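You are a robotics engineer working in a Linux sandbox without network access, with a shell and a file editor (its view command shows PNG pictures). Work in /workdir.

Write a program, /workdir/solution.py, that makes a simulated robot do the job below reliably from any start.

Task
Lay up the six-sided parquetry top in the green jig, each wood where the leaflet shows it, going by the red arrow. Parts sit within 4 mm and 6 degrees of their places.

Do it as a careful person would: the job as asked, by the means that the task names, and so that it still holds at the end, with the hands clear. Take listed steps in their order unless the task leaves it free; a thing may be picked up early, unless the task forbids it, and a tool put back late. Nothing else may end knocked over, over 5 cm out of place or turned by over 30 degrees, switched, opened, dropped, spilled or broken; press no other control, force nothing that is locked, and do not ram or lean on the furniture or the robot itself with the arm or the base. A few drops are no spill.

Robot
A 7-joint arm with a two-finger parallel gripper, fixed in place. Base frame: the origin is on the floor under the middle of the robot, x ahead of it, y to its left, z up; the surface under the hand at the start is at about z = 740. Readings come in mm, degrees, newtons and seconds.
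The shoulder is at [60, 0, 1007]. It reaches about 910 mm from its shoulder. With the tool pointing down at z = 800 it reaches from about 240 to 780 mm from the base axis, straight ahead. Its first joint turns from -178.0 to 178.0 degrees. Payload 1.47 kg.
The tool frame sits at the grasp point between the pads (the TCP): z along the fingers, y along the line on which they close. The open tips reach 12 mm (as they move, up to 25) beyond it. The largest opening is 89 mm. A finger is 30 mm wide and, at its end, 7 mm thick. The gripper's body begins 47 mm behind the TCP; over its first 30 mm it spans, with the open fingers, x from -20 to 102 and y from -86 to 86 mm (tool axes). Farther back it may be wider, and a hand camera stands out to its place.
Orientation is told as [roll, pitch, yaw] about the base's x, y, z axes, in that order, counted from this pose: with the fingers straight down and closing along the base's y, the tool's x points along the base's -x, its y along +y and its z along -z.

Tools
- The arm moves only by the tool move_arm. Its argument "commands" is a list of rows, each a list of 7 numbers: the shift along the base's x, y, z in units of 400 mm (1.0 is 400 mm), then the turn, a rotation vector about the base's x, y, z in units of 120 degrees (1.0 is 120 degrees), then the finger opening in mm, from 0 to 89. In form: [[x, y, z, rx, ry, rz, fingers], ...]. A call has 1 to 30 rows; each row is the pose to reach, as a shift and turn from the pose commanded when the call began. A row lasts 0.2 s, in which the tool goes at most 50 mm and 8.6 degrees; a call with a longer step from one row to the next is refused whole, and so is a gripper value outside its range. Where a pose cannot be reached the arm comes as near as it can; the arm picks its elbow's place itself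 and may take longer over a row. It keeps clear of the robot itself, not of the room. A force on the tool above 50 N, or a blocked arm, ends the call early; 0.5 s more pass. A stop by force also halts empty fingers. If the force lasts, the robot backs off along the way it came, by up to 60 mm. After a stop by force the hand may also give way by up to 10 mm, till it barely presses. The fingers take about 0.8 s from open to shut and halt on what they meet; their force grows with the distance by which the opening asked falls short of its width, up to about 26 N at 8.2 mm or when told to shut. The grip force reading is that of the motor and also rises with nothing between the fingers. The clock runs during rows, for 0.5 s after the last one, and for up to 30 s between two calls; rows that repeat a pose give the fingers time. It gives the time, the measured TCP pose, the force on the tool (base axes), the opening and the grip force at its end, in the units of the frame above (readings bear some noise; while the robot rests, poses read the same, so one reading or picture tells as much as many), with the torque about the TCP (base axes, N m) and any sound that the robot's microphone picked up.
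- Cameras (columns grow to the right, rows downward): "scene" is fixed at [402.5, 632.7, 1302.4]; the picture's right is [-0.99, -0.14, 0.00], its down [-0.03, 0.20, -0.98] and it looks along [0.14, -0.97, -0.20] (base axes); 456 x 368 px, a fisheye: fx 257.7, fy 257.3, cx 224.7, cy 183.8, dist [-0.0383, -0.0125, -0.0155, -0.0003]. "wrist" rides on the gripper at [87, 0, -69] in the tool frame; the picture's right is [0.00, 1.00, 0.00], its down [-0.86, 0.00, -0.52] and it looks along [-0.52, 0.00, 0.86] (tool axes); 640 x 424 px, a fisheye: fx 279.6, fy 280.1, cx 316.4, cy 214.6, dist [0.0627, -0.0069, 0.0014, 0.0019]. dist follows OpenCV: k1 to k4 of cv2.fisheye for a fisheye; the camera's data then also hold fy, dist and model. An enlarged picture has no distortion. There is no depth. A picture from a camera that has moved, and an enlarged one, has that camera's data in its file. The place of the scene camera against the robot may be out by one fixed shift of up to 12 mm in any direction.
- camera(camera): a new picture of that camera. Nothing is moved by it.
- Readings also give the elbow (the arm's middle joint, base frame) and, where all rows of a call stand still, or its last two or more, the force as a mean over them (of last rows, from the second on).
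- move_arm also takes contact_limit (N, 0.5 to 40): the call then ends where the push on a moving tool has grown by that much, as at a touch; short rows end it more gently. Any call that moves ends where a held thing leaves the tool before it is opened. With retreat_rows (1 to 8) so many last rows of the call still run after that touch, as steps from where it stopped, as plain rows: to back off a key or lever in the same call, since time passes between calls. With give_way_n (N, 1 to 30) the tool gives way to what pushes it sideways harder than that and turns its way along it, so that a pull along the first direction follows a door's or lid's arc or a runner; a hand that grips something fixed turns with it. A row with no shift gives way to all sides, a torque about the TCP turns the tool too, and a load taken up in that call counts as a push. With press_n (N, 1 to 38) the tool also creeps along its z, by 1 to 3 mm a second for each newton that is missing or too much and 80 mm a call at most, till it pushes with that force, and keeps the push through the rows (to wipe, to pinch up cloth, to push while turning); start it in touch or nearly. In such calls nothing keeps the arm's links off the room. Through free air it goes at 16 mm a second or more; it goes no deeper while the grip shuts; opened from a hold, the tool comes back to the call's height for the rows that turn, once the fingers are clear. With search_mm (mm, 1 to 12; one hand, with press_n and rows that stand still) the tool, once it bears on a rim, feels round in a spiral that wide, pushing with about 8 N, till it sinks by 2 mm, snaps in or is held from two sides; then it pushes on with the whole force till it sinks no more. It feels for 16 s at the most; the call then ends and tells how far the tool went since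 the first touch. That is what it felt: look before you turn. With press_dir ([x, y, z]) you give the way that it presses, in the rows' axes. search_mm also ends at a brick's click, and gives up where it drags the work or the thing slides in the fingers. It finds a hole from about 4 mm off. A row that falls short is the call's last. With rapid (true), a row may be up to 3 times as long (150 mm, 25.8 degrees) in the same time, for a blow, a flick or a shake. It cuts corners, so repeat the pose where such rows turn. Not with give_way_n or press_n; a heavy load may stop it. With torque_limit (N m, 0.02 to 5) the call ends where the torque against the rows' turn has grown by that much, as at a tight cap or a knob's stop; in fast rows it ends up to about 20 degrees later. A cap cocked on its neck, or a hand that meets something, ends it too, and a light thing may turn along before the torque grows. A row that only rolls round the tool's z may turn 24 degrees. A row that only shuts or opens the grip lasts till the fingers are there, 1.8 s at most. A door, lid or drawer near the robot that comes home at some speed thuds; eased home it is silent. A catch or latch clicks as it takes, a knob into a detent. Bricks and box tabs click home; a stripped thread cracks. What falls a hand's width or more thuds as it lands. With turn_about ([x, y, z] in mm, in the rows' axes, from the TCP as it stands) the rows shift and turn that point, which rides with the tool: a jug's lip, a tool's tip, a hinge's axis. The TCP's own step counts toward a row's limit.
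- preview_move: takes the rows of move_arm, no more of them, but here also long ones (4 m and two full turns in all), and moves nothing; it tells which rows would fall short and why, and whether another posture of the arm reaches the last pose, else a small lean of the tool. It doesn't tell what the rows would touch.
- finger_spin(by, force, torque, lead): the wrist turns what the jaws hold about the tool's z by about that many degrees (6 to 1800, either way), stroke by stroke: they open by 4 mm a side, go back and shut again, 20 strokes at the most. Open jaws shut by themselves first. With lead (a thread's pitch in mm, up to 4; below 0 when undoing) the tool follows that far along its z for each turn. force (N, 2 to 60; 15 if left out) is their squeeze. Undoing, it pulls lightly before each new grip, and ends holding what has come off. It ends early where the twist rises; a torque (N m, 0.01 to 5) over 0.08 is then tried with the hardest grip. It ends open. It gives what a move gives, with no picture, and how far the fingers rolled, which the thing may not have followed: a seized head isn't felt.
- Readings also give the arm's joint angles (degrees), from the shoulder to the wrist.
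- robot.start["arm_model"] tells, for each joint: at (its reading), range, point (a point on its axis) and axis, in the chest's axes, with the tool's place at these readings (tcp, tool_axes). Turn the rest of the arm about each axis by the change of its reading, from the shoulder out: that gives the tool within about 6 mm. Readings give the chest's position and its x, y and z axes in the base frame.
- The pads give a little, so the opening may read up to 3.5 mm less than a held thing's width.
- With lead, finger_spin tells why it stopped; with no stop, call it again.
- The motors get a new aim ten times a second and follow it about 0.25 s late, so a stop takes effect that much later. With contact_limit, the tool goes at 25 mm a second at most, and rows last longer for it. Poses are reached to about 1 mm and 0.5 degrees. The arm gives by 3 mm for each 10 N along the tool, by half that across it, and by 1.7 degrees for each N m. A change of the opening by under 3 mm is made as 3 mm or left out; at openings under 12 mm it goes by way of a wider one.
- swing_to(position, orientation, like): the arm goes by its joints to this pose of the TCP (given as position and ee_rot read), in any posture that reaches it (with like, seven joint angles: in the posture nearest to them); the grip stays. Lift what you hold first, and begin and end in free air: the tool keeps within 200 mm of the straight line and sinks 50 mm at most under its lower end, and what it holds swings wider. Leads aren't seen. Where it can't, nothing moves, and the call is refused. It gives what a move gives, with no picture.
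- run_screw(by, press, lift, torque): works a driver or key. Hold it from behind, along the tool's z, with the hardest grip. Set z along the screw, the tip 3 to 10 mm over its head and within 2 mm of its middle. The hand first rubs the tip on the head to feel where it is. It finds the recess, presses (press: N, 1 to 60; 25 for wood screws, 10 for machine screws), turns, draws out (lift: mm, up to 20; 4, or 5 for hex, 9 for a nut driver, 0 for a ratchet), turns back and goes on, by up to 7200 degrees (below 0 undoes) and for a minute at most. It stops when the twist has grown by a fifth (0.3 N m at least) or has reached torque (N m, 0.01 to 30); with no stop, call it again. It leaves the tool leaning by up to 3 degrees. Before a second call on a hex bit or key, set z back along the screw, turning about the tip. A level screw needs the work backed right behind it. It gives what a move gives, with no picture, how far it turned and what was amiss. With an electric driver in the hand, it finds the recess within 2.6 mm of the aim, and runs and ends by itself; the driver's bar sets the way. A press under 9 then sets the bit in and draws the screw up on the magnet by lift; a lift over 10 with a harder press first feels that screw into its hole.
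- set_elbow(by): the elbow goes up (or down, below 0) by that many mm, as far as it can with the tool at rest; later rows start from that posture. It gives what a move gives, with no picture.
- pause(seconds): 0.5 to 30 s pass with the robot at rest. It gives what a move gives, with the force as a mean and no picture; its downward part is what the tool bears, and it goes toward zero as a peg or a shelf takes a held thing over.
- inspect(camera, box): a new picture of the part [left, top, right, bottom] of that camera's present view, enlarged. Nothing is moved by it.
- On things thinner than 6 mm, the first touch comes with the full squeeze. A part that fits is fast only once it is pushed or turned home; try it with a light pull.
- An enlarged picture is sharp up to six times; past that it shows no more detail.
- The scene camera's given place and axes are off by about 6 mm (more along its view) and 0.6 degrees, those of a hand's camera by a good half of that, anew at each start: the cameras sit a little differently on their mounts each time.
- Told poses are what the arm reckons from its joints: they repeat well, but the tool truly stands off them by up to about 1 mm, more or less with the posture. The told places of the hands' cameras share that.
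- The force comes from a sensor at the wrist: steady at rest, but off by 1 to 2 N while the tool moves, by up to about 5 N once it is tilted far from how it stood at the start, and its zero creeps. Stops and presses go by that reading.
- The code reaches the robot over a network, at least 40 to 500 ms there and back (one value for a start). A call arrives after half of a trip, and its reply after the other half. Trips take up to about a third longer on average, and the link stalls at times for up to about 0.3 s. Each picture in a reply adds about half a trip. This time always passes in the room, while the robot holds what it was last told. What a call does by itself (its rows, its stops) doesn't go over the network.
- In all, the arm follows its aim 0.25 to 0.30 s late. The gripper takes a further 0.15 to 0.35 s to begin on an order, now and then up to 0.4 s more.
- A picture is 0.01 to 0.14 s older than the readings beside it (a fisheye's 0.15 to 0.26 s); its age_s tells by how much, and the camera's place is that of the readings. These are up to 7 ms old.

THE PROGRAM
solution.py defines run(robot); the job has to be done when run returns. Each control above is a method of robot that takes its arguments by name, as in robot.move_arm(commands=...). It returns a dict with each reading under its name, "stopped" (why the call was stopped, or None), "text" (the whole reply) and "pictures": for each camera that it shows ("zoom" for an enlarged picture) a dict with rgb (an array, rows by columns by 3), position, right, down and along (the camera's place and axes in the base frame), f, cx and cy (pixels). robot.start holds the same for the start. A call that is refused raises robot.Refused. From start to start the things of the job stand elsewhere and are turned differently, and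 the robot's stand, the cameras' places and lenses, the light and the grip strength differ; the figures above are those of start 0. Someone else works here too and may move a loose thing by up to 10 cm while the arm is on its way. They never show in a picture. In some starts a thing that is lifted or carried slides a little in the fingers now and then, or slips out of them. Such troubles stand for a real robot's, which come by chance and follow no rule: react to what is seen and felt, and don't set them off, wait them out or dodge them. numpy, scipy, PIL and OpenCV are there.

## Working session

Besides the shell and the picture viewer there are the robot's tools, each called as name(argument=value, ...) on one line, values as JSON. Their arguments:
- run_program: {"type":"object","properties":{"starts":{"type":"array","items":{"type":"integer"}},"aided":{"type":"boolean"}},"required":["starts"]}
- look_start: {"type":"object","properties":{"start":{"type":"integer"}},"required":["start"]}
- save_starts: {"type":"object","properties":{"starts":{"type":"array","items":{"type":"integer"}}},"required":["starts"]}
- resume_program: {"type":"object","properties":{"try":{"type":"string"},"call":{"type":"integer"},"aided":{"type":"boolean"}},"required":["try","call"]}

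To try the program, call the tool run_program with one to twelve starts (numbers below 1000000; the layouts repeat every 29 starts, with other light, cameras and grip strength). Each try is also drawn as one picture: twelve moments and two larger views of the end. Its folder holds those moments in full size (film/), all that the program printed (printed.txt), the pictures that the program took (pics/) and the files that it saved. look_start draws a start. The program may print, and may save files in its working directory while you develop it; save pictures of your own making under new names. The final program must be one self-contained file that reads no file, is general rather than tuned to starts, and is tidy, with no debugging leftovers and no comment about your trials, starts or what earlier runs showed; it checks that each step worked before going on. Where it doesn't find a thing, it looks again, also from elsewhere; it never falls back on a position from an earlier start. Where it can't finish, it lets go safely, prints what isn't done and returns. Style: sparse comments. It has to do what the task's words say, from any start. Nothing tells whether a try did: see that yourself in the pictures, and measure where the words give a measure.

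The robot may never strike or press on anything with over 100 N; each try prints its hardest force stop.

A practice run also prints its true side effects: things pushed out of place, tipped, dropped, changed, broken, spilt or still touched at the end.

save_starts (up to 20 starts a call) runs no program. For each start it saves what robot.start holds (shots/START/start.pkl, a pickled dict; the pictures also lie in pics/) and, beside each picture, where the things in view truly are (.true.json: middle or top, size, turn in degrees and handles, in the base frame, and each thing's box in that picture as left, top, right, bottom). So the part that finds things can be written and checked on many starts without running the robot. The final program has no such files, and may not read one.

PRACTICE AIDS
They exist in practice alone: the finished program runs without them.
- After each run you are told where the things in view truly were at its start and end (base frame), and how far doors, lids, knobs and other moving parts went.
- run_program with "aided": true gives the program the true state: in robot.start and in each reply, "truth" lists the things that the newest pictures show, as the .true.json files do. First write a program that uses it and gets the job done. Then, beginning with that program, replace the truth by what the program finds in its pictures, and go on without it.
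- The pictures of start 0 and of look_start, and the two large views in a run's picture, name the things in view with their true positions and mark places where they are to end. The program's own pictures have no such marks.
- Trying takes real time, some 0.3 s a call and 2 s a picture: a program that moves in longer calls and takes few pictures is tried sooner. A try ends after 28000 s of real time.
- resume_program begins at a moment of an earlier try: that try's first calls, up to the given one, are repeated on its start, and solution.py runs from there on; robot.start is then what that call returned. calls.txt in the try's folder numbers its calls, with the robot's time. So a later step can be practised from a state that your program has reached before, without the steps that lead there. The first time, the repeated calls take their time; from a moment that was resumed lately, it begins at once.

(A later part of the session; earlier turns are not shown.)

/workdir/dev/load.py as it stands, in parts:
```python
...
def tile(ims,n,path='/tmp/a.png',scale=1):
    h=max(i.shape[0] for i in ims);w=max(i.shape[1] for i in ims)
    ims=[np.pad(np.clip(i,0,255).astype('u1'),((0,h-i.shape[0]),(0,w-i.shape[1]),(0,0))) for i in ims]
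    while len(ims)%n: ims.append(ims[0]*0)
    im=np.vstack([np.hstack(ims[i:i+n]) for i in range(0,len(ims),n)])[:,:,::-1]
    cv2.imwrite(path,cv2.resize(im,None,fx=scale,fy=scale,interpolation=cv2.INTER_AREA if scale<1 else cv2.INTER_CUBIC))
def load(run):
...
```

```bash
cd /workdir && cat src/50_arm.py src/60_bench.py dev/x2.py dev/rec.py dev/load.py
```

```text
# ---------------------------------------------------------------- the arm

FLIP = np.diag([-1.0, 1.0, -1.0, 1.0])


def hand(place, yaw, tilt=0.0):
    """A tool pose whose camera looks along yaw; a tilt turns the camera's view downward."""
    return level(place, yaw) @ frame(turn=(0, tilt, 0)) @ FLIP


def yaw_and_lean(pose):
    upright = (pose @ FLIP)[:3, :3]
    _, _, z, w = Rotation.from_matrix(upright).as_quat()
    yaw = wrap(2 * math.degrees(math.atan2(z, w)))
    return yaw, Rotation.from_matrix(level((0, 0, 0), -yaw)[:3, :3] @ upright).as_rotvec(degrees=True)


class Arm:
    """Moves the tool to absolute poses and keeps the latest readings."""

    def __init__(self, robot):
        self.robot = robot
        self.mount = np.eye(4)
        start = robot.start
        self.shoulder = (np.array(start["chest position"])
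                         + np.array(start["arm_model"]["point"][1]) @ np.array(start["chest axes"]))
        self.note(start)
        self.aim, self.opening = self.pose, min(self.width, 89.0)
        self.told_camera = inverse(self.pose) @ camera_pose(start["pictures"]["wrist"])
        self.first_view = self.view(start["pictures"]["wrist"])

    def view(self, picture):
        return View(picture, self.pose, self.width, self.told_camera, self.mount)

    def note(self, reply):
        self.reply = reply
        self.pose = frame(reply["position"])
        self.pose[:3, :3] = Rotation.from_euler("xyz", reply["ee_rot"], degrees=True).as_matrix()
        self.pose = self.pose @ FLIP
        self.width = reply["gripper_width"]
        self.force = np.array(reply["wrist_force"])

    def bearing(self, pose):
        return heading(pose[:3, 3] - self.shoulder)

    def radius(self, pose):
        return float(np.linalg.norm(pose[:2, 3] - self.shoulder[:2]))

    def wrist(self, pose):
        """About where the last joint stands at this pose."""
        return wrap(180 + self.bearing(pose) - yaw_and_lean(pose)[0])

    def line(self, start, goal, step):
        """Poses from start to goal, turning the way round that the last joint allows."""
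        (yaw, lean), (_, goal_lean) = yaw_and_lean(start), yaw_and_lean(goal)
        turn = wrap(self.bearing(goal) - self.bearing(start)) + self.wrist(start) - self.wrist(goal)
        shift = goal[:3, 3] - start[:3, 3]
        swing = math.hypot(turn, np.linalg.norm(goal_lean - lean))
        count = max(1, math.ceil(max(np.linalg.norm(shift) / step, swing / 7.2)))
        return [level(start[:3, 3] + s * shift, yaw + s * turn) @ frame(turn=lean + s * (goal_lean - lean)) @ FLIP
                for s in np.arange(1, count + 1) / count]

    def rows(self, poses):
        return [[float(v) for v in (*(pose[:3, 3] - self.aim[:3, 3]) / 400,
                                    *turn_between(self.aim, pose) / 120, self.opening)] for pose in poses]

    def follow(self, poses, **options):
        """Runs through the poses; True if nothing stopped the arm."""
        for first in range(0, len(poses), 24):
            part = poses[first:first + 24]
            self.note(self.robot.move_arm(commands=self.rows(part), **options))
            if self.reply["stopped"]:
                self.aim = self.reached_on([self.aim] + part)
                return False
            self.aim = part[-1]
        return True

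    def reached_on(self, poses):
        options = []
        for start, end in zip(poses, poses[1:]):
            shift, turn = end[:3, 3] - start[:3, 3], turn_between(start, end)
            for share in np.linspace(0, 1, 21):
                pose = frame(turn=share * turn) @ start
                pose[:3, 3] = start[:3, 3] + share * shift
                options.append(pose)
        nearest = min(options, key=self.off)
        return nearest if self.off(nearest) < 3 else self.pose

    def off(self, pose):
        return math.hypot(np.linalg.norm(pose[:3, 3] - self.pose[:3, 3]),
                          2 * np.linalg.norm(turn_between(self.pose, pose)))

    def move(self, *goals, step=40.0, opening=None, rest=0, **options):
        if opening is not None:
            self.opening = opening
        poses = [self.aim]
        for goal in goals:
            poses += self.line(poses[-1], goal, step)
        return self.follow(poses[1:] + poses[-1:] * rest, **options)

    def grip(self, opening):
        self.opening = opening
        self.follow([self.aim] * 2)

    def swing(self, goal):
        """Goes there by the joints, into the posture with the elbow up."""
        turn = Rotation.from_matrix((goal @ FLIP)[:3, :3]).as_euler("xyz", degrees=True)
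        self.note(self.robot.swing_to(position=goal[:3, 3].tolist(), orientation=turn.tolist(),
                                      like=[self.bearing(goal), -15, 0, 115, 0, 80, self.wrist(goal)]))
        self.aim = goal if self.off(goal) < 3 else self.pose

    def eye_at(self, eye, yaw, tilt):
        pose = hand((0, 0, 0), yaw, tilt)
        pose[:3, 3] = eye - (pose @ self.told_camera @ self.mount)[:3, 3]
        return pose

    def look(self, points=None):
        """A wrist picture: the whole view, or an enlargement that holds these points."""
        if points is None:
            picture = self.robot.camera(camera="wrist")["pictures"]["wrist"]
        else:
            sight = self.first_view
            pixels = sight.project(apply(sight.pose @ inverse(self.pose @ self.told_camera @ self.mount), points))
            size = np.array(sight.rgb.shape[1::-1])
            low = np.clip(pixels.min(0), sight.centre - 205, size - 60).clip(0)
            high = np.clip(pixels.max(0), low + 50, np.minimum(size, sight.centre + 205))
            picture = self.robot.inspect(camera="wrist", box=[int(v) for v in (*low, *high)])["pictures"]["zoom"]
        return self.view(picture)


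# ---------------------------------------------------------------- the bench

def hand_spheres(width):
    """The hand, its camera and the wrist as spheres (x, y, z, radius) in the tool's frame."""
    tip, half = tip_reach(width), width / 2
    return np.array([(x, side * (half + 4), tip - back, 8) for side in (-1, 1) for x in (-9, 9) for back in (6, 20)]
                    + [(0, side * (half + out), tip - back, 22) for side in (-1, 1) for out, back in ((8, 42), (25, 65))]
                    + [(0, y, -100, 42) for y in (-42, 0, 42)]
                    + [(88, y, -75, 26) for y in (-20, 20)] + [(65, 0, -115, 26)]
                    + [(0, 0, z, 48) for z in (-150, -200, -250, -290)])


class Bench:
    """What is known of the jig, the leaflet and the loose parts, and the looks that tell it."""

    def __init__(self, arm):
        self.arm = arm
        self.jig = self.leaflet = None
        self.loose = []

    @property
    def table(self):
        return raised(self.jig, -BOARD_THICK)

    def on_board(self, points, grow):
        local = apply(inverse(self.jig), points)
        x, y = local[..., 0], local[..., 1]
        return (x > BOARD_X[0] - grow) & (x < BOARD_X[1] + grow) & (abs(y) < BOARD_Y + grow)

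    def clearance(self, pose, width):
        """How far the hand keeps from the leaflet and from the robot's own column."""
        spheres = hand_spheres(width)
        centres = apply(pose, spheres[:, :3])
        gaps = np.linalg.norm(centres[:, :2] - self.arm.shoulder[:2], axis=1) - 85
        if self.leaflet is not None:
            gaps = np.minimum(gaps, LEAFLET.above(apply(inverse(self.leaflet), centres)).max(1))
        return float((gaps - spheres[:, 3]).min())

    def route(self, goal):
        arm, start = self.arm, self.arm.aim

        def inward(pose, radius):
            moved = pose.copy()
            moved[:2, 3] = (arm.shoulder + radius * unit(arm.bearing(pose)))[:2]
            moved[2, 3] = max(start[2, 3], goal[2, 3])
            return moved

        def room(stops):
            poses = [pose for a, b in zip([start] + stops, stops) for pose in arm.line(a, b, 20)]
            return min(min(self.clearance(pose, arm.opening), arm.radius(pose) - inner) for pose in poses)

        inner = min(300, arm.radius(start), arm.radius(goal)) - 35
        wanted = min(30, self.clearance(start, arm.opening), self.clearance(goal, arm.opening)) - 2
        straight = arm.line(start, goal, 20)
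        middle = inward(straight[len(straight) // 2], 420)
        routes = [[goal], [middle, goal], [inward(start, 450), goal], [inward(goal, 450), goal],
                  [inward(start, 450), middle, inward(goal, 450), goal]]
        return next((stops for stops in routes if room(stops) >= wanted), None) or max(routes, key=room)

    def travel(self, goal, **options):
        """Goes there through free air; True on arrival."""
        return self.arm.move(*self.route(goal), **options) and self.arm.off(goal) < 5

    def find_jig(self):
        arm = self.arm
        seen = spot_jig(arm.first_view, TABLE_Z)
        for bearing in ([] if seen is None else [arm.bearing(seen)]) + [20, 55, -15, -50, 90, -85]:
            arm.swing(arm.eye_at(arm.shoulder + 520 * unit(bearing) + (0, 0, 120), bearing + 180, 18))
            self.jig = spot_jig(arm.look(), TABLE_Z)
            if self.jig is not None:
                return
        raise Trouble("the jig was not found")

    def measure_jig(self):
        """Feels the board's height, then finds the jig and the camera's mount from a round of views."""
        arm = self.arm
        facing = arm.bearing(self.jig) + 180
        on_board = hand(self.jig[:3, 3] + (0, 0, tip_reach(22)), facing)
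        arm.move(raised(on_board, 30), opening=22)
        if arm.move(raised(on_board, -20), step=3, contact_limit=2):
            raise Trouble("the jig's board was not felt")
        self.jig[2, 3] = arm.pose[2, 3] - tip_reach(22)
        arm.move(raised(on_board, 70))
        views = []
        for turn, tilt, height, back in ((0, 31, 280, 20), (0, 0, 170, 70), (-60, 0, 170, 70), (-120, 0, 170, 70),
                                         (-60, 31, 200, 20), (60, 31, 200, 20), (120, 0, 170, 70), (60, 0, 170, 70)):
            eye = self.jig[:3, 3] - back * unit(facing + turn) + (0, 0, height)
            arm.move(arm.eye_at(eye, facing + turn, tilt), opening=89, rest=1)
            views.append(arm.look(apply(self.jig, [135 * unit(a) for a in range(0, 360, 30)])))
        arm.mount, self.jig, agreement = calibrate(views, self.jig)
        dbg("calibrated", arm.mount[:3, 3], self.jig[:3, 3], yaw_of(self.jig), agreement); keep("cal", M=arm.mount, J=self.jig)
        return agreement > 0.8

    def read_leaflet(self):
        arm = self.arm
        for x, y in ((70, -80), (90, 60), (40, -200), (60, 200)):
            eye = apply(self.jig, (x, y, 270))
            arm.move(arm.eye_at(eye, heading(eye - arm.shoulder) + 180, 50), rest=1)
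            leaflet, likeness = spot_leaflet(arm.look(), self.table)
            if likeness < 0.6:
                continue
            view = arm.look(apply(leaflet @ PLAN, [260 * unit(a) for a in range(0, 360, 45)]))
            leaflet, likeness = fit_leaflet(view, leaflet)
            plan = read_plan(view, leaflet) if likeness > 0.75 else None
            dbg("leaflet", (inverse(self.jig) @ leaflet)[:3, 3], yaw_of(inverse(self.jig) @ leaflet), likeness, plan and "".join(q.kind[0] + str(round(yaw_of(q.pose) / 30) % 6) for q in plan)); keep("leaf", L=leaflet)
            if plan:
                self.leaflet = leaflet
                return plan
        raise Trouble("the leaflet could not be read")

    def update(self, view, middle, radius):
        """Brings the list of loose parts up to date round middle."""
        def open_table(points):
            card = inverse(self.leaflet)
            local = apply(inverse(self.jig), points)
            return (~self.on_board(points, -5) & ~LEAFLET.hides(apply(card, view.eye), apply(card, points))
                    & (abs(local[..., 0] - 120) < 360) & (abs(local[..., 1]) < 640))

        def missed(part):
            points = part.surround(8)
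            return (np.linalg.norm(part.pose[:2, 3] - middle[:2]) < radius - 15
                    and (view.shows(points) & open_table(part.pose[:3, 3])).all())

        found = [part for part in find_parts(view, middle, radius, self.table[2, 3], open_table) if part.merit > 0.75]
        kept = [part for part in self.loose if not missed(part) and not any(part.overlaps(new) for new in found)]
        self.loose = found + kept
        return found

    def survey(self, round_number):
        arm = self.arm
        side = -1 if round_number % 2 else 1
        for y in np.linspace(-460, 460, 5 + round_number) * side:
            eye = apply(self.jig, (60, y, 330 - 30 * round_number))
            out = eye - arm.shoulder
            eye[:2] -= out[:2] * max(0.0, 1 - 630 / np.linalg.norm(out[:2]))
            yaw = (yaw_of(self.jig) + heading(out)) / 2 + 90 * side
            self.travel(arm.eye_at(eye, yaw, 14), opening=89, rest=1)
            view = arm.look()
            self.update(view, view.eye, 420)
        dbg("survey", {k: sum(p.kind == k for p in self.loose) for k in ("strip",) + WOODS}, [round(arm.radius(p.pose)) for p in self.loose if p.kind == "walnut"])


def six(T): return np.r_[T[:3,3],turn_between(np.eye(4),T)]
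def run(robot):
    arm=Arm(robot);b=Bench(arm);b.find_jig();b.measure_jig();plan=border_plan()+b.read_leaflet();b.survey(0)
    DEPTH=10;laid=[]
    def pre(p,T,w):
        b.travel(raised(T,50),opening=w,rest=1);v=arm.look();f=b.update(v,p.pose[:3,3],130)
        return min(f,key=lambda q:distance(q.pose,p.pose))
    for kind,tilt,force in (('strip',40,3),('maple',0,4)):
        p=max([p for p in b.loose if p.kind==kind],key=lambda p:arm.radius(p.pose))
        T=hand((0,0,0),arm.bearing(p.pose)+180,tilt);T[:3,3]=p.pose[:3,3]+(0,0,10)-T[:3,:3]@(-13 if tilt else 0,0,24.2)
        p=pre(p,T,89);dbg('before',six(p.pose));arm.grip(0)
        arm.move(raised(T,10));arm.move(raised(T,-8),step=2,contact_limit=2);dbg('touch',arm.pose[2,3]-T[2,3])
        arm.move(frame(-50*unit(arm.bearing(p.pose)))@arm.aim,step=5,press_n=force,press_dir=[0,0,-1])
        arm.aim=arm.pose
        p2=pre(p,arm.aim,89);dbg('after',six(p2.pose),distance(p.pose,p2.pose))
    for slot in plan:
        S=b.jig@slot.pose;sh=slot.shape;opts=[]
        for p in b.loose:
            if p.kind!=slot.kind: continue
            for g in sh.grips:
                G=hand((0,0,10-DEPTH+tip_reach(sh.across)),g)
                for sym in range(0,360,sh.symmetry):
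                    S2=S@level((0,0,0),sym)
                    opts.append((arm.radius(p.pose)+max(abs(arm.wrist(p.pose@G)),abs(arm.wrist(S2@G)))+1000*(b.clearance(p.pose@G,50)<10),p,G,S2))
        _,p,G,S2=min(opts,key=lambda o:o[0])
        p=pre(p,p.pose@G,80);dbg('PICK',p.kind,six(p.pose),p.merit);keep('pre',P=p.pose,kind=p.kind)
        T=p.pose@G
        arm.move(raised(T,16),opening=sh.across+14);arm.move(T,step=5,contact_limit=4);arm.grip(0)
        H0=inverse(arm.pose)@p.pose;dbg('H0',six(G@H0))
        arm.move(raised(T,45),step=25)
        T=S2@inverse(inverse(G))
        b.travel(raised(T,40),step=30);arm.move(raised(T,26),step=10,rest=1)
        held=Part(p.kind,arm.pose@inverse(G))
        v=arm.look(held.surround(15));keep('held',P=held.pose,kind=p.kind)
        P,m=adjust(part_matcher(v,sh),held.pose,(5,)*6,(4,3,2,1.2));H=inverse(arm.pose)@P
        dbg('held',six(G@H),m.agreement(P,.5),len(m.points),'tool',six(H@G)[3:],H[:3,3])
        arm.look();keep('hover',P=P,kind=p.kind)
        T=S2@inverse(H)
        arm.move(raised(T,23),step=2);dbg('err',six(inverse(raised(S2,23))@arm.pose@H))
        low=0 if p.kind=='strip' else DEPTH+1
        ok=arm.move(raised(T,low),step=2,contact_limit=5);dbg('in',ok,six(inverse(S2)@arm.pose@H))
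        arm.grip(sh.across+3);arm.move(raised(T,45))
        Q=hand(S[:3,3]+(0,0,10+tip_reach(0)),yaw_and_lean(T)[0])
        arm.move(raised(Q,12),opening=0,rest=2);arm.move(raised(Q,-3),step=2,contact_limit=3);dbg('seat',arm.pose[2,3]-Q[2,3])
        arm.move(raised(Q,40))
        arm.move(arm.eye_at(b.jig[:3,3]+(0,0,230)-30*unit(yaw_and_lean(T)[0]),yaw_and_lean(T)[0],15),opening=89,rest=1)
        v=arm.look(apply(b.jig,[125*unit(a) for a in range(0,360,30)]));keep('top',P=S,kind=p.kind)
        P,m=adjust(part_matcher(v,sh,laid),S,FLAT,(4,3,2,1.2));dbg('LAID',six(inverse(S)@P),m.agreement(P,.5))
        laid.append(Part(p.kind,P));b.loose=[q for q in b.loose if q is not p]


import pickle as _pk, time as _time
class _Rec:
    def __init__(s, robot):
        s.r=robot; s.start=robot.start; s.Refused=robot.Refused; s.n=0
        s.f=open('log.txt','w'); s.p=open('calls.pkl','wb'); _pk.dump(('start',{},robot.start),s.p)
    def __getattr__(s,name):
        def call(**k):
            s.n+=1
            try: r=getattr(s.r,name)(**k)
            except s.Refused as e:
                dbg('REFUSED',name,e); _pk.dump((name,k,str(e)),s.p); raise
            q=dict(r); q['pictures']={c:dict(p,rgb=cv2.imencode('.jpg',p['rgb'],[cv2.IMWRITE_JPEG_QUALITY,97,cv2.IMWRITE_JPEG_SAMPLING_FACTOR,cv2.IMWRITE_JPEG_SAMPLING_FACTOR_444])[1]) for c,p in r.get('pictures',{}).items()}
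            _pk.dump((name,k,q),s.p); s.p.flush()
            if 'position' in r:
                print('   ',s.n,name,len(k.get('commands',[])),{a:b for a,b in k.items() if a not in('commands','position','orientation','like')} or '',r['time_s'],r['position'],r['ee_rot'],'F',r['wrist_force'],'T',r['torque'],'w',r['gripper_width'],r['grasp_force'],'q',[round(v) for v in r['joint angles']],(r['stopped'] or '')[:110],file=s.f,flush=True)
            else: print('   ',s.n,name,k.get('box',''),r['text'][:200] if name=='preview_move' else '',file=s.f,flush=True)
            return r
        return call
def dbg(*a):
    print(f'#{_R.n}',*[np.round(x,2).tolist() if isinstance(x,(np.ndarray,float,np.floating)) else x for x in a],file=_R.f,flush=True)
def keep(tag,**k):
    _pk.dump(('keep',dict(k,tag=tag,n=_R.n),None),_R.p)
_run=run
def run(robot):
    global _R
    _R=_Rec(robot); t=_time.time()
    _run(_R)
    dbg('END real',_time.time()-t,'cpu',_time.process_time())
from scipy.optimize import least_squares
import glob,pickle,json,sys,time
for _f in sorted(glob.glob('/workdir/src/*.py')): exec(compile(open(_f).read(),_f,'exec'))
np.set_printoptions(suppress=True,precision=2,linewidth=170)
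def tp(r):
    T=frame(r['position']);T[:3,:3]=Rotation.from_euler('xyz',r['ee_rot'],degrees=True).as_matrix()@np.diag([-1.,1,-1]);return T
def start_view(i):
    s=pickle.load(open(f'/workdir/shots/{i}/start.pkl','rb'))
    return View(s['pictures']['wrist'],tp(s),s['gripper_width'],inverse(tp(s))@camera_pose(s['pictures']['wrist']),np.eye(4))
def truth(i):
    T={}
    for c in ['scene','wrist']:
        for t in json.load(open(f'/workdir/shots/{i%29}/pics/000_{c}.true.json'))['things']: T[(t['name'],tuple(t['centre']))]=t
    return list(T.values())
def tile(ims,n,path='/tmp/a.png',scale=1):
    h=max(i.shape[0] for i in ims);w=max(i.shape[1] for i in ims)
    ims=[np.pad(np.clip(i,0,255).astype('u1'),((0,h-i.shape[0]),(0,w-i.shape[1]),(0,0))) for i in ims]
    while len(ims)%n: ims.append(ims[0]*0)
    im=np.vstack([np.hstack(ims[i:i+n]) for i in range(0,len(ims),n)])[:,:,::-1]
    cv2.imwrite(path,cv2.resize(im,None,fx=scale,fy=scale,interpolation=cv2.INTER_AREA if scale<1 else cv2.INTER_CUBIC))
def load(run):
    out=[];f=open(f'/workdir/runs/{run}/calls.pkl','rb');n=0;views={};last=None;v=None
    while True:
        try: name,k,r=pickle.load(f)
        except EOFError: break
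        if name=='keep': k['view']=v;out.append(k);continue
        if name!='start': n+=1
        if isinstance(r,str): continue
        if 'position' in r: last=r
        for c,p in r.get('pictures',{}).items():
            if c=='scene': continue
            if name!='start': p=dict(p,rgb=cv2.imdecode(p['rgb'],1))
            else: T0=inverse(tp(r))@camera_pose(p)
            v=Lazy(p,last,r.get('truth'));v.T0=T0;views[n]=v
    return out,views
class Lazy:
    def __init__(s,p,last,truth): s.p,s.last,s.truth=p,last,truth
    def __call__(s,mount=np.eye(4)): return View(s.p,tp(s.last),s.last['gripper_width'],s.T0,mount)
def dbg(*a): print(*[np.round(x,2).tolist() if isinstance(x,(np.ndarray,float,np.floating)) else x for x in a])
def keep(*a,**k): pass
def draw(v,ms=(),k=1):
    im=np.ascontiguousarray(cv2.resize(v.rgb,None,fx=k,fy=k).clip(0,255).astype('u1'))
    for m,pose in ms:
        for a,b,w in zip(v.project(apply(pose,m.points)),m.found,m.weight):
            cv2.circle(im,tuple(int(round(((x+.5)*k-.5)*8)) for x in b),9,(255,0,0) if w>.15 else (255,0,255),-1,cv2.LINE_AA,3)
            cv2.circle(im,tuple(int(round(((x+.5)*k-.5)*8)) for x in a),6,(0,255,0),-1,cv2.LINE_AA,3)
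    return im
```

```bash
cd /workdir && ls runs/009_start20 runs/009_start20/film | head -40; sed -n 30,130p runs/009_start20/log.txt | cut -c1-260
```

```text
runs/009_start20:
calls.pkl
calls.txt
film
film.png
log.txt
pics
printed.txt
solution.py

runs/009_start20/film:
00_0s.png
01_23s.png
02_52s.png
03_86s.png
04_113s.png
05_145s.png
06_180s.png
07_225s.png
08_280s.png
09_368s.png
10_457s.png
11_544s.png
    28 camera  
    29 move_arm 7  48.5 [490.3, 67.0, 990.1] [-0.2, 14.1, 89.5] F [-0.3, 0.1, 0.2] T [-0.01, -0.03, 0.0] w 88.8 0.1 q [-83, -57, 73, 116, 40, 83, 67] 
    30 camera  
    31 move_arm 7  51.7 [476.0, 296.9, 989.9] [-0.1, 14.0, 103.6] F [-0.3, 0.2, -0.1] T [-0.04, -0.04, 0.01] w 88.8 0.1 q [-77, -60, 82, 95, 45, 92, 80] 
    32 camera  
    33 move_arm 7  55.1 [468.1, 505.7, 990.0] [0.0, 13.9, 112.6] F [0.6, -0.1, 0.2] T [-0.01, 0.07, -0.03] w 88.8 0.0 q [-114, -67, 104, 20, 55, 112, 109] 
    34 camera  
#34 survey {'strip': 6, 'maple': 4, 'cherry': 4, 'walnut': 4} [629, 285, 398, 585]
    35 move_arm 15  60.3 [649.6, 261.1, 837.0] [-0.9, 40.1, -155.9] F [0.1, 0.1, 0.0] T [-0.02, 0.03, 0.0] w 88.8 0.1 q [-101, -50, 120, 110, 104, 28, -71] 
    36 camera  
#36 before [653.51, 282.9, 750.3, -0.0, -0.0, 105.4]
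    37 move_arm 2  62.4 [649.4, 261.8, 837.4] [-0.4, 40.0, -155.6] F [0.0, 0.1, -0.2] T [0.0, 0.01, 0.0] w 0.0 19.4 q [-100, -50, 120, 110, 103, 28, -71] 
    38 move_arm 1  63.3 [649.5, 260.6, 798.0] [-0.3, 40.1, -155.6] F [0.1, 0.1, -0.3] T [0.0, 0.0, 0.01] w 0.0 18.5 q [-102, -55, 123, 109, 112, 28, -76] 
    39 move_arm 9 {'contact_limit': 2} 65.3 [649.1, 261.4, 787.6] [-0.4, 40.0, -155.6] F [-0.1, 0.1, 0.5] T [-0.02, 0.05, 0.0] w 0.0 18.7 q [-103, -56, 124, 108, 113, 28, -77] stopped in row 7: the force on the tool changed by as much as was asked; the command
#39 touch 0.41
    40 move_arm 11 {'press_n': 3, 'press_dir': [0, 0, -1]} 68.2 [603.8, 240.0, 776.7] [-0.4, 40.0, -155.6] F [0.2, 0.1, -0.1] T [0.0, 0.03, 0.0] w 0.0 18.5 q [-97, -53, 122, 118, 122, 29, -86] 
    41 move_arm 3  69.4 [604.2, 240.1, 827.2] [-0.4, 40.0, -155.7] F [-0.3, 0.2, -0.2] T [-0.01, -0.03, -0.03] w 88.8 0.3 q [-94, -46, 118, 120, 111, 26, -80] 
    42 camera  
#42 after [653.57, 282.4, 750.3, -0.0, -0.0, 105.65] 0.5
    43 move_arm 7  71.8 [531.8, 280.6, 834.7] [-0.2, 0.0, -149.2] F [0.0, 0.3, -0.1] T [-0.05, -0.01, 0.0] w 88.3 0.0 q [-94, -49, 111, 105, 51, 65, -32] 
    44 camera  
#44 before [531.87, 281.45, 750.3, -0.0, -0.0, 38.96]
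    45 move_arm 2  74.2 [531.9, 280.9, 834.8] [-0.3, 0.0, -149.2] F [-0.1, 0.2, -0.2] T [-0.04, -0.01, -0.01] w 0.0 22.6 q [-94, -49, 111, 105, 51, 65, -32] 
    46 move_arm 1  75.2 [532.0, 280.6, 794.1] [-0.3, 0.0, -149.2] F [-0.3, 0.2, -0.1] T [-0.04, -0.04, 0.0] w 0.0 22.7 q [-96, -52, 115, 105, 55, 61, -34] 
    47 move_arm 9 {'contact_limit': 2} 77.6 [532.4, 281.0, 776.2] [-0.3, 0.0, -149.2] F [-0.3, 0.2, 0.1] T [-0.03, -0.04, 0.01] w 0.0 23.0 q [-97, -54, 117, 105, 57, 59, -35] 
#47 touch -8.3
    48 move_arm 10 {'press_n': 4, 'press_dir': [0, 0, -1]} 80.3 [490.8, 256.1, 763.8] [-0.2, 0.3, -149.2] F [2.4, 1.3, 4.6] T [-0.01, -0.02, 0.01] w 0.0 22.6 q [-90, -50, 115, 117, 59, 54, -39] 
    49 move_arm 3  81.5 [489.1, 255.0, 810.5] [-0.2, -0.1, -149.2] F [-0.6, -0.5, 0.1] T [0.04, -0.08, 0.01] w 88.3 1.0 q [-86, -46, 109, 117, 53, 58, -36] 
    50 camera  
#50 after [604.81, 233.78, 750.3, -0.0, 0.0, 43.45] 87.14
    51 move_arm 7  83.8 [321.4, 412.6, 822.4] [0.1, -0.2, -157.5] F [-0.2, 0.2, 0.0] T [-0.02, -0.03, 0.01] w 80.0 0.1 q [-55, -46, 104, 119, 54, 61, -1] 
    52 camera  
#52 PICK strip [322.8, 412.72, 750.3, 0.0, 0.0, -157.58] 1.0
    53 move_arm 1  85.7 [321.6, 411.8, 788.1] [0.1, -0.3, -157.6] F [-0.4, 0.2, 0.3] T [-0.02, -0.06, 0.01] w 35.5 0.1 q [-58, -49, 110, 120, 58, 57, -3] 
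    54 move_arm 4 {'contact_limit': 4} 87.2 [321.4, 411.9, 772.6] [0.2, -0.3, -157.5] F [-0.4, 0.2, 0.1] T [-0.02, -0.07, 0.01] w 35.5 0.0 q [-60, -50, 112, 120, 59, 56, -4] 
    55 move_arm 2  88.6 [321.4, 411.9, 772.7] [0.2, -0.3, -157.5] F [-0.3, 0.0, 0.2] T [-0.03, -0.06, 0.02] w 21.6 28.2 q [-60, -50, 112, 120, 59, 56, -4] 
#55 H0 [-1.72, -0.3, 2.8, -0.2, 0.3, -0.08]
    56 move_arm 2  89.7 [321.0, 411.5, 817.7] [0.2, -0.3, -157.5] F [-0.2, 0.3, -0.4] T [-0.04, -0.03, 0.0] w 21.6 28.2 q [-56, -46, 105, 119, 54, 60, -1] 
    57 move_arm 14  93.2 [499.8, 43.9, 820.7] [0.2, -0.5, 119.5] F [-0.5, 0.2, -0.3] T [-0.03, -0.06, 0.0] w 21.6 28.4 q [-97, -50, 96, 129, 60, 63, 25] 
    58 move_arm 3  94.4 [499.7, 43.4, 807.0] [0.2, -0.4, 119.5] F [-0.3, 0.1, -0.1] T [-0.02, -0.06, 0.0] w 21.6 27.5 q [-98, -51, 98, 129, 61, 62, 24] 
    59 inspect [227, 101, 369, 350] 
#59 held [-0.33, 0.03, 1.64, -0.39, -1.86, 0.23] 1.0 59 tool [0.39, -1.86, -0.23] [0.33, 0.03, 23.55]
    60 camera  
    61 move_arm 3  96.0 [499.4, 44.9, 802.8] [0.4, 1.5, 119.5] F [-0.2, 0.1, -0.2] T [-0.02, -0.04, 0.0] w 21.6 28.0 q [-97, -52, 98, 130, 62, 60, 25] 
#61 err [0.54, 1.74, -2.54, 0.01, -0.36, 0.29]
    62 move_arm 12 {'contact_limit': 5} 99.2 [500.2, 44.9, 782.7] [0.3, 1.4, 119.5] F [-0.5, 0.4, 0.6] T [0.05, -0.04, 0.0] w 21.6 27.7 q [-99, -53, 102, 129, 64, 58, 24] stopped in row 12: the force on the tool changed by as much as was asked; the commanded p
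#62 in False [0.18, 1.0, 0.36, -0.09, -0.46, 0.29]
    63 move_arm 2  100.4 [500.2, 44.8, 782.7] [0.3, 1.4, 119.4] F [-0.3, 0.0, 0.0] T [0.0, -0.05, 0.01] w 24.3 0.1 q [-99, -53, 102, 129, 64, 58, 24] 
    64 move_arm 2  101.4 [499.5, 44.3, 827.3] [0.3, 1.4, 119.4] F [-0.4, 0.0, -0.2] T [-0.01, -0.05, 0.0] w 24.3 0.0 q [-95, -51, 94, 129, 58, 62, 26] 
    65 move_arm 3  102.7 [499.9, 43.6, 805.2] [0.2, -0.2, 119.4] F [-0.4, 0.3, 0.1] T [-0.04, -0.06, 0.01] w 0.0 22.3 q [-98, -51, 98, 129, 61, 61, 24] 
    66 move_arm 8 {'contact_limit': 3} 105.0 [499.7, 43.8, 793.0] [0.2, -0.2, 119.4] F [-0.4, 0.0, 0.6] T [-0.05, -0.06, 0.0] w 0.0 22.6 q [-99, -51, 101, 129, 63, 60, 24] stopped in row 8: the force on the tool changed by as much as was asked; the commanded p
#66 seat -0.0
    67 move_arm 1  105.9 [500.2, 43.5, 833.0] [0.1, -0.1, 119.5] F [-0.2, -0.1, 0.1] T [0.02, -0.04, -0.01] w 0.0 22.6 q [-96, -49, 94, 128, 57, 63, 26] 
    68 move_arm 4  107.4 [410.5, 34.0, 888.4] [-0.1, 14.6, 119.1] F [-0.5, 0.5, 0.0] T [-0.06, -0.08, 0.01] w 88.8 0.0 q [-63, -62, 71, 148, 52, 63, 32] 
    69 inspect [174, 16, 456, 299] 
#69 LAID [-1.4, 1.22, -0.0, -0.0, -0.0, -0.29] 0.72
    70 move_arm 23  112.8 [520.0, -184.0, 825.2] [0.0, -0.1, -89.2] F [-0.2, 0.0, 0.0] T [-0.01, -0.05, 0.0] w 80.0 0.0 q [-152, -26, 128, 120, 28, 47, -132] 
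    71 camera  
#71 PICK strip [521.02, -183.57, 750.3, 0.0, 0.0, -88.46] 1.0
    72 move_arm 1  114.7 [519.1, -183.8, 791.3] [0.0, -0.3, -88.5] F [-0.3, -0.1, 0.0] T [0.01, -0.05, 0.0] w 35.5 0.1 q [-156, -29, 133, 121, 32, 42, -135] 
    73 move_arm 4 {'contact_limit': 4} 116.1 [519.1, -184.2, 775.4] [0.0, -0.3, -88.5] F [-0.2, -0.1, -0.1] T [0.01, -0.03, 0.01] w 35.5 0.0 q [-158, -31, 135, 121, 34, 41, -137] 
    74 move_arm 2  117.5 [519.1, -184.2, 775.6] [0.0, -0.3, -88.5] F [-0.2, 0.1, 0.3] T [-0.01, -0.01, 0.0] w 21.6 28.1 q [-158, -31, 135, 121, 34, 41, -137] 
#74 H0 [-0.71, 1.94, -0.11, 0.0, 0.3, 0.04]
    75 move_arm 2  118.6 [519.0, -184.4, 820.3] [0.0, -0.3, -88.5] F [-0.2, -0.1, -0.4] T [0.01, -0.04, 0.0] w 21.6 27.1 q [-153, -26, 128, 121, 28, 46, -133] 
    76 move_arm 13  121.8 [423.5, 88.9, 824.4] [-0.1, -0.2, 179.6] F [-0.3, -0.2, -0.8] T [0.03, -0.05, 0.0] w 21.6 27.8 q [-68, -24, 84, 145, 37, 44, -13] 
    77 move_arm 3  123.0 [423.7, 88.8, 810.0] [-0.1, -0.2, 179.7] F [-0.2, -0.1, -0.2] T [0.02, -0.03, 0.01] w 21.6 27.8 q [-73, -23, 89, 146, 37, 41, -13] 
    78 inspect [227, 101, 369, 350] 
#78 held [0.49, 0.18, -0.82, 0.07, -2.01, 0.18] 1.0 61 tool [-0.07, -2.01, -0.18] [-0.49, 0.18, 26.01]
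    79 camera  
    80 move_arm 2  124.4 [422.7, 89.0, 807.8] [0.1, 1.6, 179.5] F [-0.2, 0.1, -0.3] T [-0.02, -0.04, 0.0] w 21.6 28.0 q [-71, -23, 88, 148, 38, 38, -13] 
#80 err [1.82, 0.93, -0.02, 0.18, -0.41, 0.25]
    81 move_arm 12 {'contact_limit': 5} 127.5 [423.4, 88.9, 786.4] [0.0, 1.2, 179.6] F [-0.9, -0.4, 4.2] T [0.05, 0.2, 0.03] w 21.6 27.6 q [-81, -22, 100, 147, 40, 34, -15] 
#81 in True [1.3, 0.97, 1.58, 0.08, -0.81, 0.35]
    82 move_arm 2  129.1 [423.2, 88.8, 786.4] [0.0, 1.1, 179.6] F [-0.3, -0.2, 0.1] T [0.03, -0.04, 0.01] w 24.3 0.0 q [-81, -22, 99, 147, 40, 34, -15] 
    83 move_arm 2  130.2 [422.8, 88.9, 829.3] [-0.1, 1.7, 179.6] F [-0.2, -0.1, -0.3] T [0.02, -0.03, 0.0] w 24.3 0.0 q [-63, -24, 79, 147, 36, 42, -13] 
    84 move_arm 3  131.4 [423.9, 89.3, 804.7] [0.1, -0.3, 179.1] F [-0.4, -0.1, 0.2] T [0.01, -0.06, 0.01] w 0.0 22.8 q [-75, -21, 92, 146, 34, 39, -11] 
    85 move_arm 8 {'contact_limit': 3} 133.8 [422.9, 88.9, 792.8] [0.1, -0.3, 179.1] F [-0.6, -0.1, 0.5] T [0.0, -0.05, 0.0] w 0.0 22.6 q [-80, -20, 98, 146, 35, 36, -11] stopped in row 8: the force on the tool changed by as much as was asked; the commanded po
#85 seat -0.2
    86 move_arm 2  134.8 [423.8, 89.3, 833.4] [0.1, -0.2, 179.2] F [0.0, -0.1, -0.1] T [0.01, -0.01, 0.01] w 0.0 22.4 q [-65, -23, 80, 145, 33, 44, -10] 
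    87 move_arm 4  136.3 [386.6, 6.6, 888.2] [0.0, 14.8, 179.2] F [-0.3, 0.0, 0.0] T [0.0, -0.02, 0.01] w 88.8 0.0 q [-40, -44, 46, 162, 45, 44, -30] 
    88 inspect [174, 15, 457, 298] 
#88 LAID [0.18, -0.02, 0.0, 0.0, 0.0, 0.02] 0.68
    89 move_arm 12  139.5 [575.2, 138.9, 825.1] [0.1, -0.4, 105.7] F [-0.2, -0.1, 0.1] T [0.0, -0.04, 0.01] w 80.0 0.1 q [-108, -47, 112, 109, 51, 62, 56] 
    90 camera  
#90 PICK strip [578.13, 139.38, 750.3, -0.0, 0.0, 105.87] 1.0
    91 move_arm 1  141.7 [576.4, 138.8, 791.3] [0.0, -0.3, 105.9] F [-0.4, -0.2, 0.1] T [0.03, -0.06, 0.0] w 35.2 0.0 q [-110, -50, 115, 109, 55, 59, 54] 
    92 move_arm 4 {'contact_limit': 4} 143.2 [576.3, 138.4, 775.7] [0.0, -0.3, 105.9] F [-0.4, -0.1, 0.2] T [0.02, -0.06, 0.0] w 35.2 0.1 q [-111, -52, 117, 109, 56, 58, 54] 
    93 move_arm 2  144.8 [576.3, 138.4, 775.7] [-0.1, -0.3, 105.8] F [-0.2, -0.1, 0.4] T [0.01, -0.07, 0.0] w 21.6 27.9 q [-111, -52, 117, 109, 56, 58, 54] 
#93 H0 [0.31, -1.99, -0.21, 0.1, 0.3, 0.07]
    94 move_arm 2  145.8 [576.3, 139.2, 820.6] [0.0, -0.3, 105.9] F [-0.4, -0.1, -0.2] T [0.02, -0.05, 0.0] w 21.6 28.5 q [-108, -48, 112, 109, 52, 62, 56] 
    95 move_arm 19  150.2 [345.8, 45.3, 823.7] [0.1, -0.3, -120.7] F [-0.3, -0.1, -0.4] T [0.01, -0.04, 0.0] w 21.6 27.6 q [-36, -29, 51, 162, 33, 43, -75] 
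    96 move_arm 3  151.5 [345.0, 45.5, 809.6] [0.0, -0.3, -120.8] F [-0.2, -0.1, -0.2] T [0.01, -0.02, 0.01] w 21.6 27.6 q [-37, -26, 53, 163, 33, 38, -74] 
    97 inspect [227, 101, 369, 350] 
#97 held [1.37, 0.2, -0.83, 0.35, -2.1, 0.24] 1.0 59 tool [-0.35, -2.1, -0.24] [-1.37, 0.2, 26.02]
    98 camera  
    99 move_arm 2  152.9 [346.0, 45.0, 807.7] [-0.4, 1.5, -120.8] F [-0.4, -0.1, -0.3] T [0.02, -0.06, 0.0] w 21.6 27.9 q [-36, -25, 51, 163, 35, 37, -76] 
#99 err [2.05, -0.53, -0.14, -0.05, -0.6, 0.01]
    100 move_arm 12 {'contact_limit': 5} 155.8 [347.1, 45.6, 792.0] [0.0, 1.3, -120.4] F [1.4, -0.6, 0.2] T [-0.03, -0.08, 0.09] w 21.6 28.5 q [-38, -20, 54, 164, 34, 32, -75] stopped in row 12: the force on the tool changed by as much as was asked; the comman
#100 in False [1.06, 0.3, 7.16, 0.35, -0.8, 0.4]
    101 move_arm 2  157.0 [345.8, 45.4, 790.9] [-0.3, 1.7, -120.9] F [-0.3, -0.2, 0.1] T [0.02, -0.05, 0.0] w 24.3 0.2 q [-38, -20, 53, 164, 34, 32, -75] 
    102 move_arm 1  157.9 [345.6, 46.2, 829.4] [-0.1, 1.8, -120.9] F [-0.3, -0.1, 0.0] T [0.01, -0.06, 0.0] w 24.3 0.1 q [-34, -30, 47, 163, 35, 43, -76] 
```

View /workdir/start0/pics/000_wrist.png

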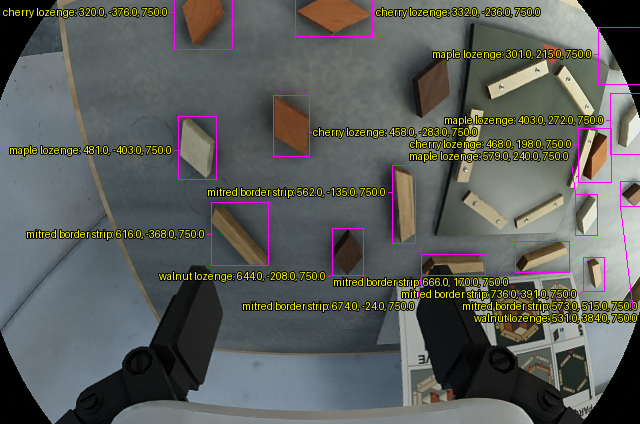

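```bash
cd /workdir && cat > dev/t8.py <<'EOF'
exec(open('/workdir/dev/load.py').read())
K,V=load('009_start20')
M=[k for k in K if k['tag']=='cal'][0]['M']
ims=[k['view'](M).rgb for k in K if k['tag']=='leaf']
H=[k for k in K if k['tag']=='held']
T=[k for k in K if k['tag']=='top']
Hv=[k for k in K if k['tag']=='hover']
print(len(H),len(T))
ims+= [H[1]['view'](M).rgb,H[7]['view'](M).rgb,T[6]['view'](M).rgb,Hv[4]['view'](M).rgb,Hv[8]['view'](M).rgb]
tile(ims,3)
EOF
python3 dev/t8.py
```

```text
18 18
```

View /tmp/a.png

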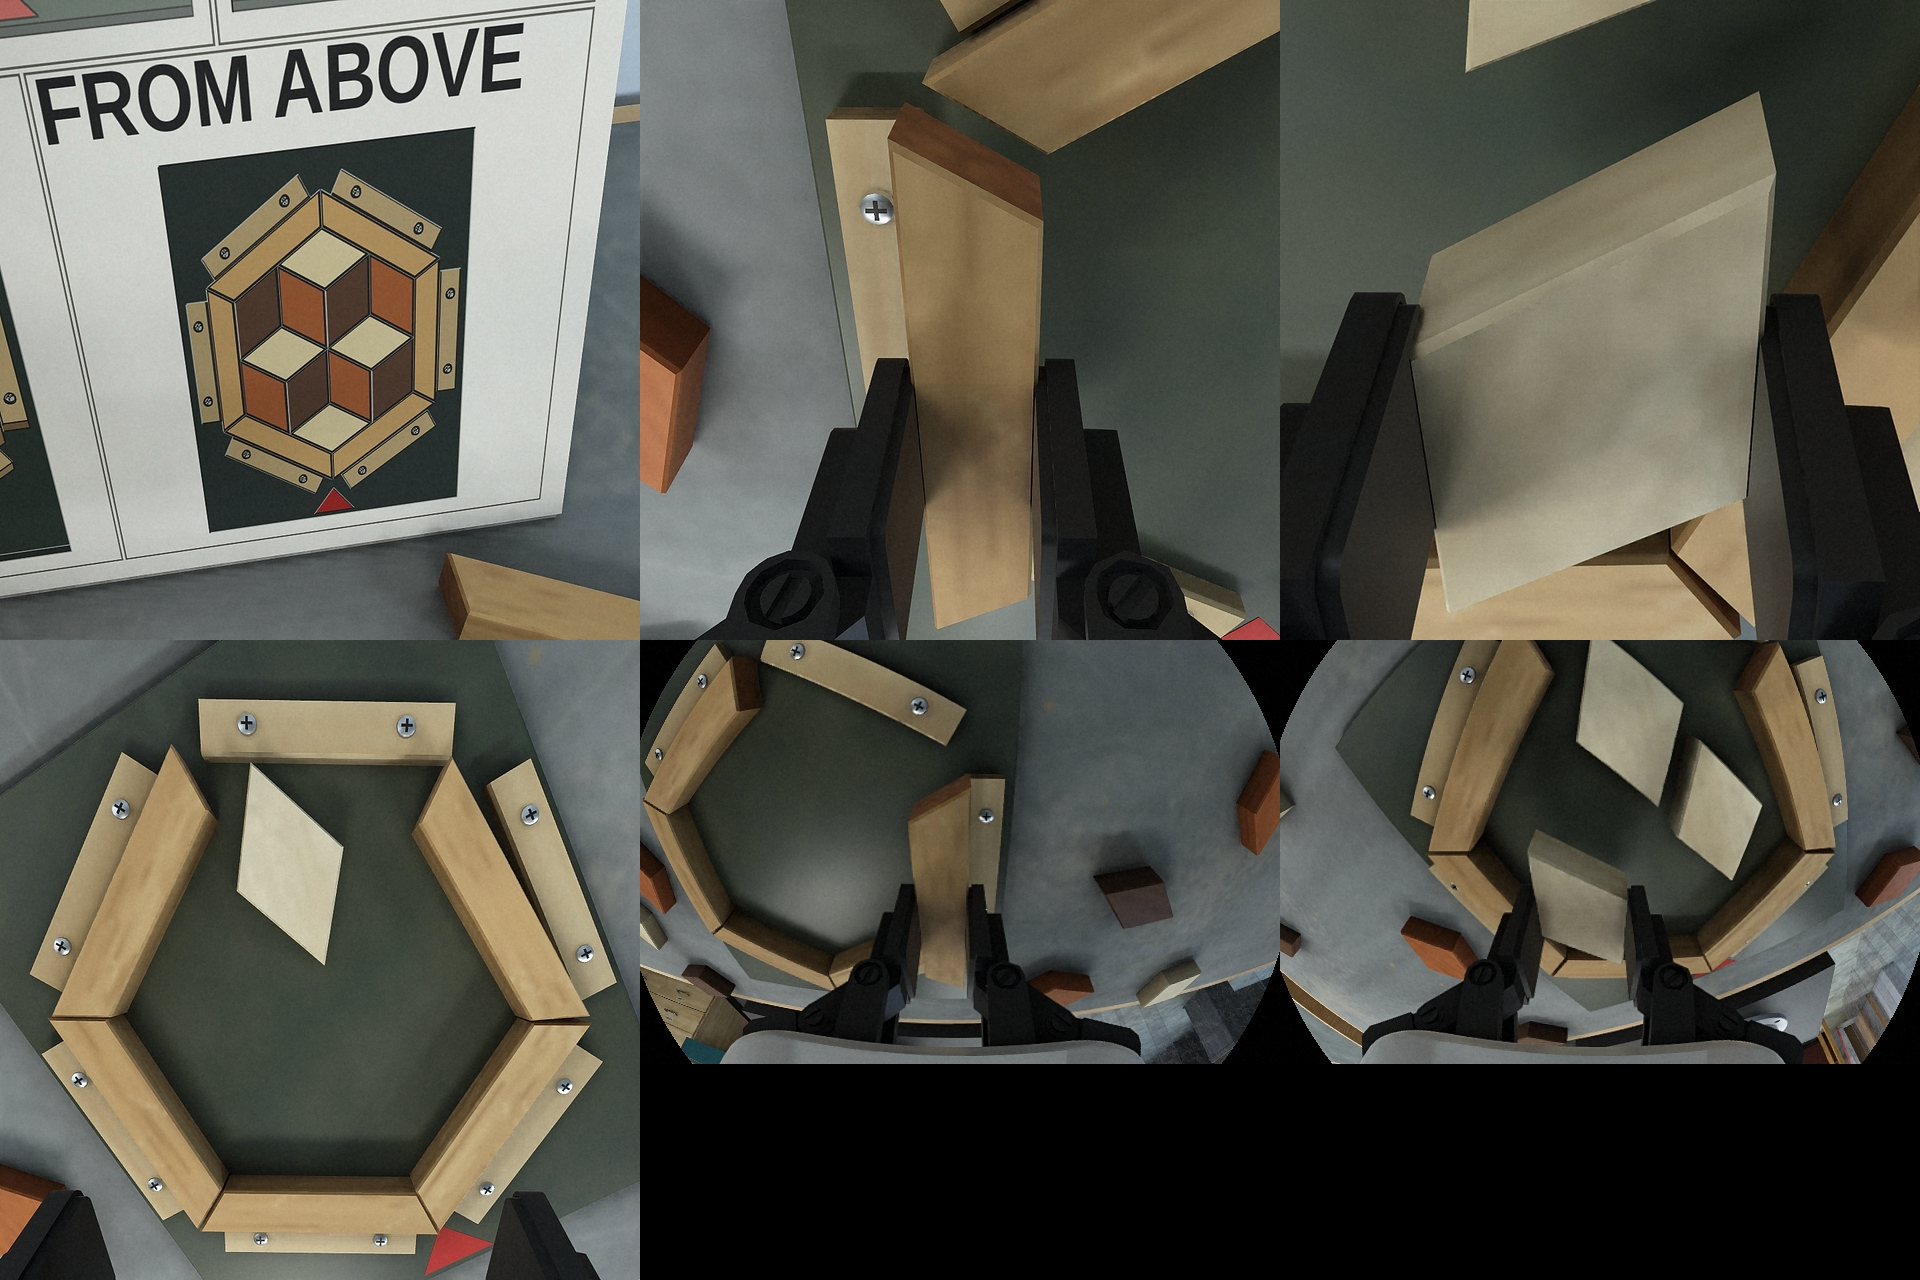

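```bash
cd /workdir && cat > dev/t9.py <<'EOF'
exec(open('/workdir/dev/load.py').read())
K,V=load('009_start20')
M=[k for k in K if k['tag']=='cal'][0]['M']
H=[k for k in K if k['tag']=='held']
print([(i,k['kind'],k['view'].last['gripper_width'],k['view'].last['grasp_force']) for i,k in enumerate(H)])
def enh(im):
    im=im.astype('f4');b=cv2.GaussianBlur(im,(0,0),12);return (cv2.GaussianBlur(im,(0,0),1)-b)*3+b*1.1
tile([enh(H[i]['view'](M).rgb) for i in (0,7,10,14)],2,scale=1.4)
EOF
python3 dev/t9.py
```

```text
[(0, 'strip', 21.6, 27.5), (1, 'strip', 21.6, 27.8), (2, 'strip', 21.6, 27.6), (3, 'strip', 21.6, 27.2), (4, 'strip', 21.6, 27.5), (5, 'strip', 0.0, 23.0), (6, 'maple', 38.4, 27.2), (7, 'maple', 38.4, 27.8), (8, 'maple', 38.4, 27.5), (9, 'maple', 38.4, 28.1), (10, 'cherry', 38.4, 27.6), (11, 'cherry', 38.4, 28.3), (12, 'cherry', 38.4, 28.0), (13, 'cherry', 38.4, 28.1), (14, 'walnut', 38.7, 28.0), (15, 'walnut', 38.7, 27.6), (16, 'walnut', 38.4, 26.8), (17, 'walnut', 38.4, 28.1)]
```

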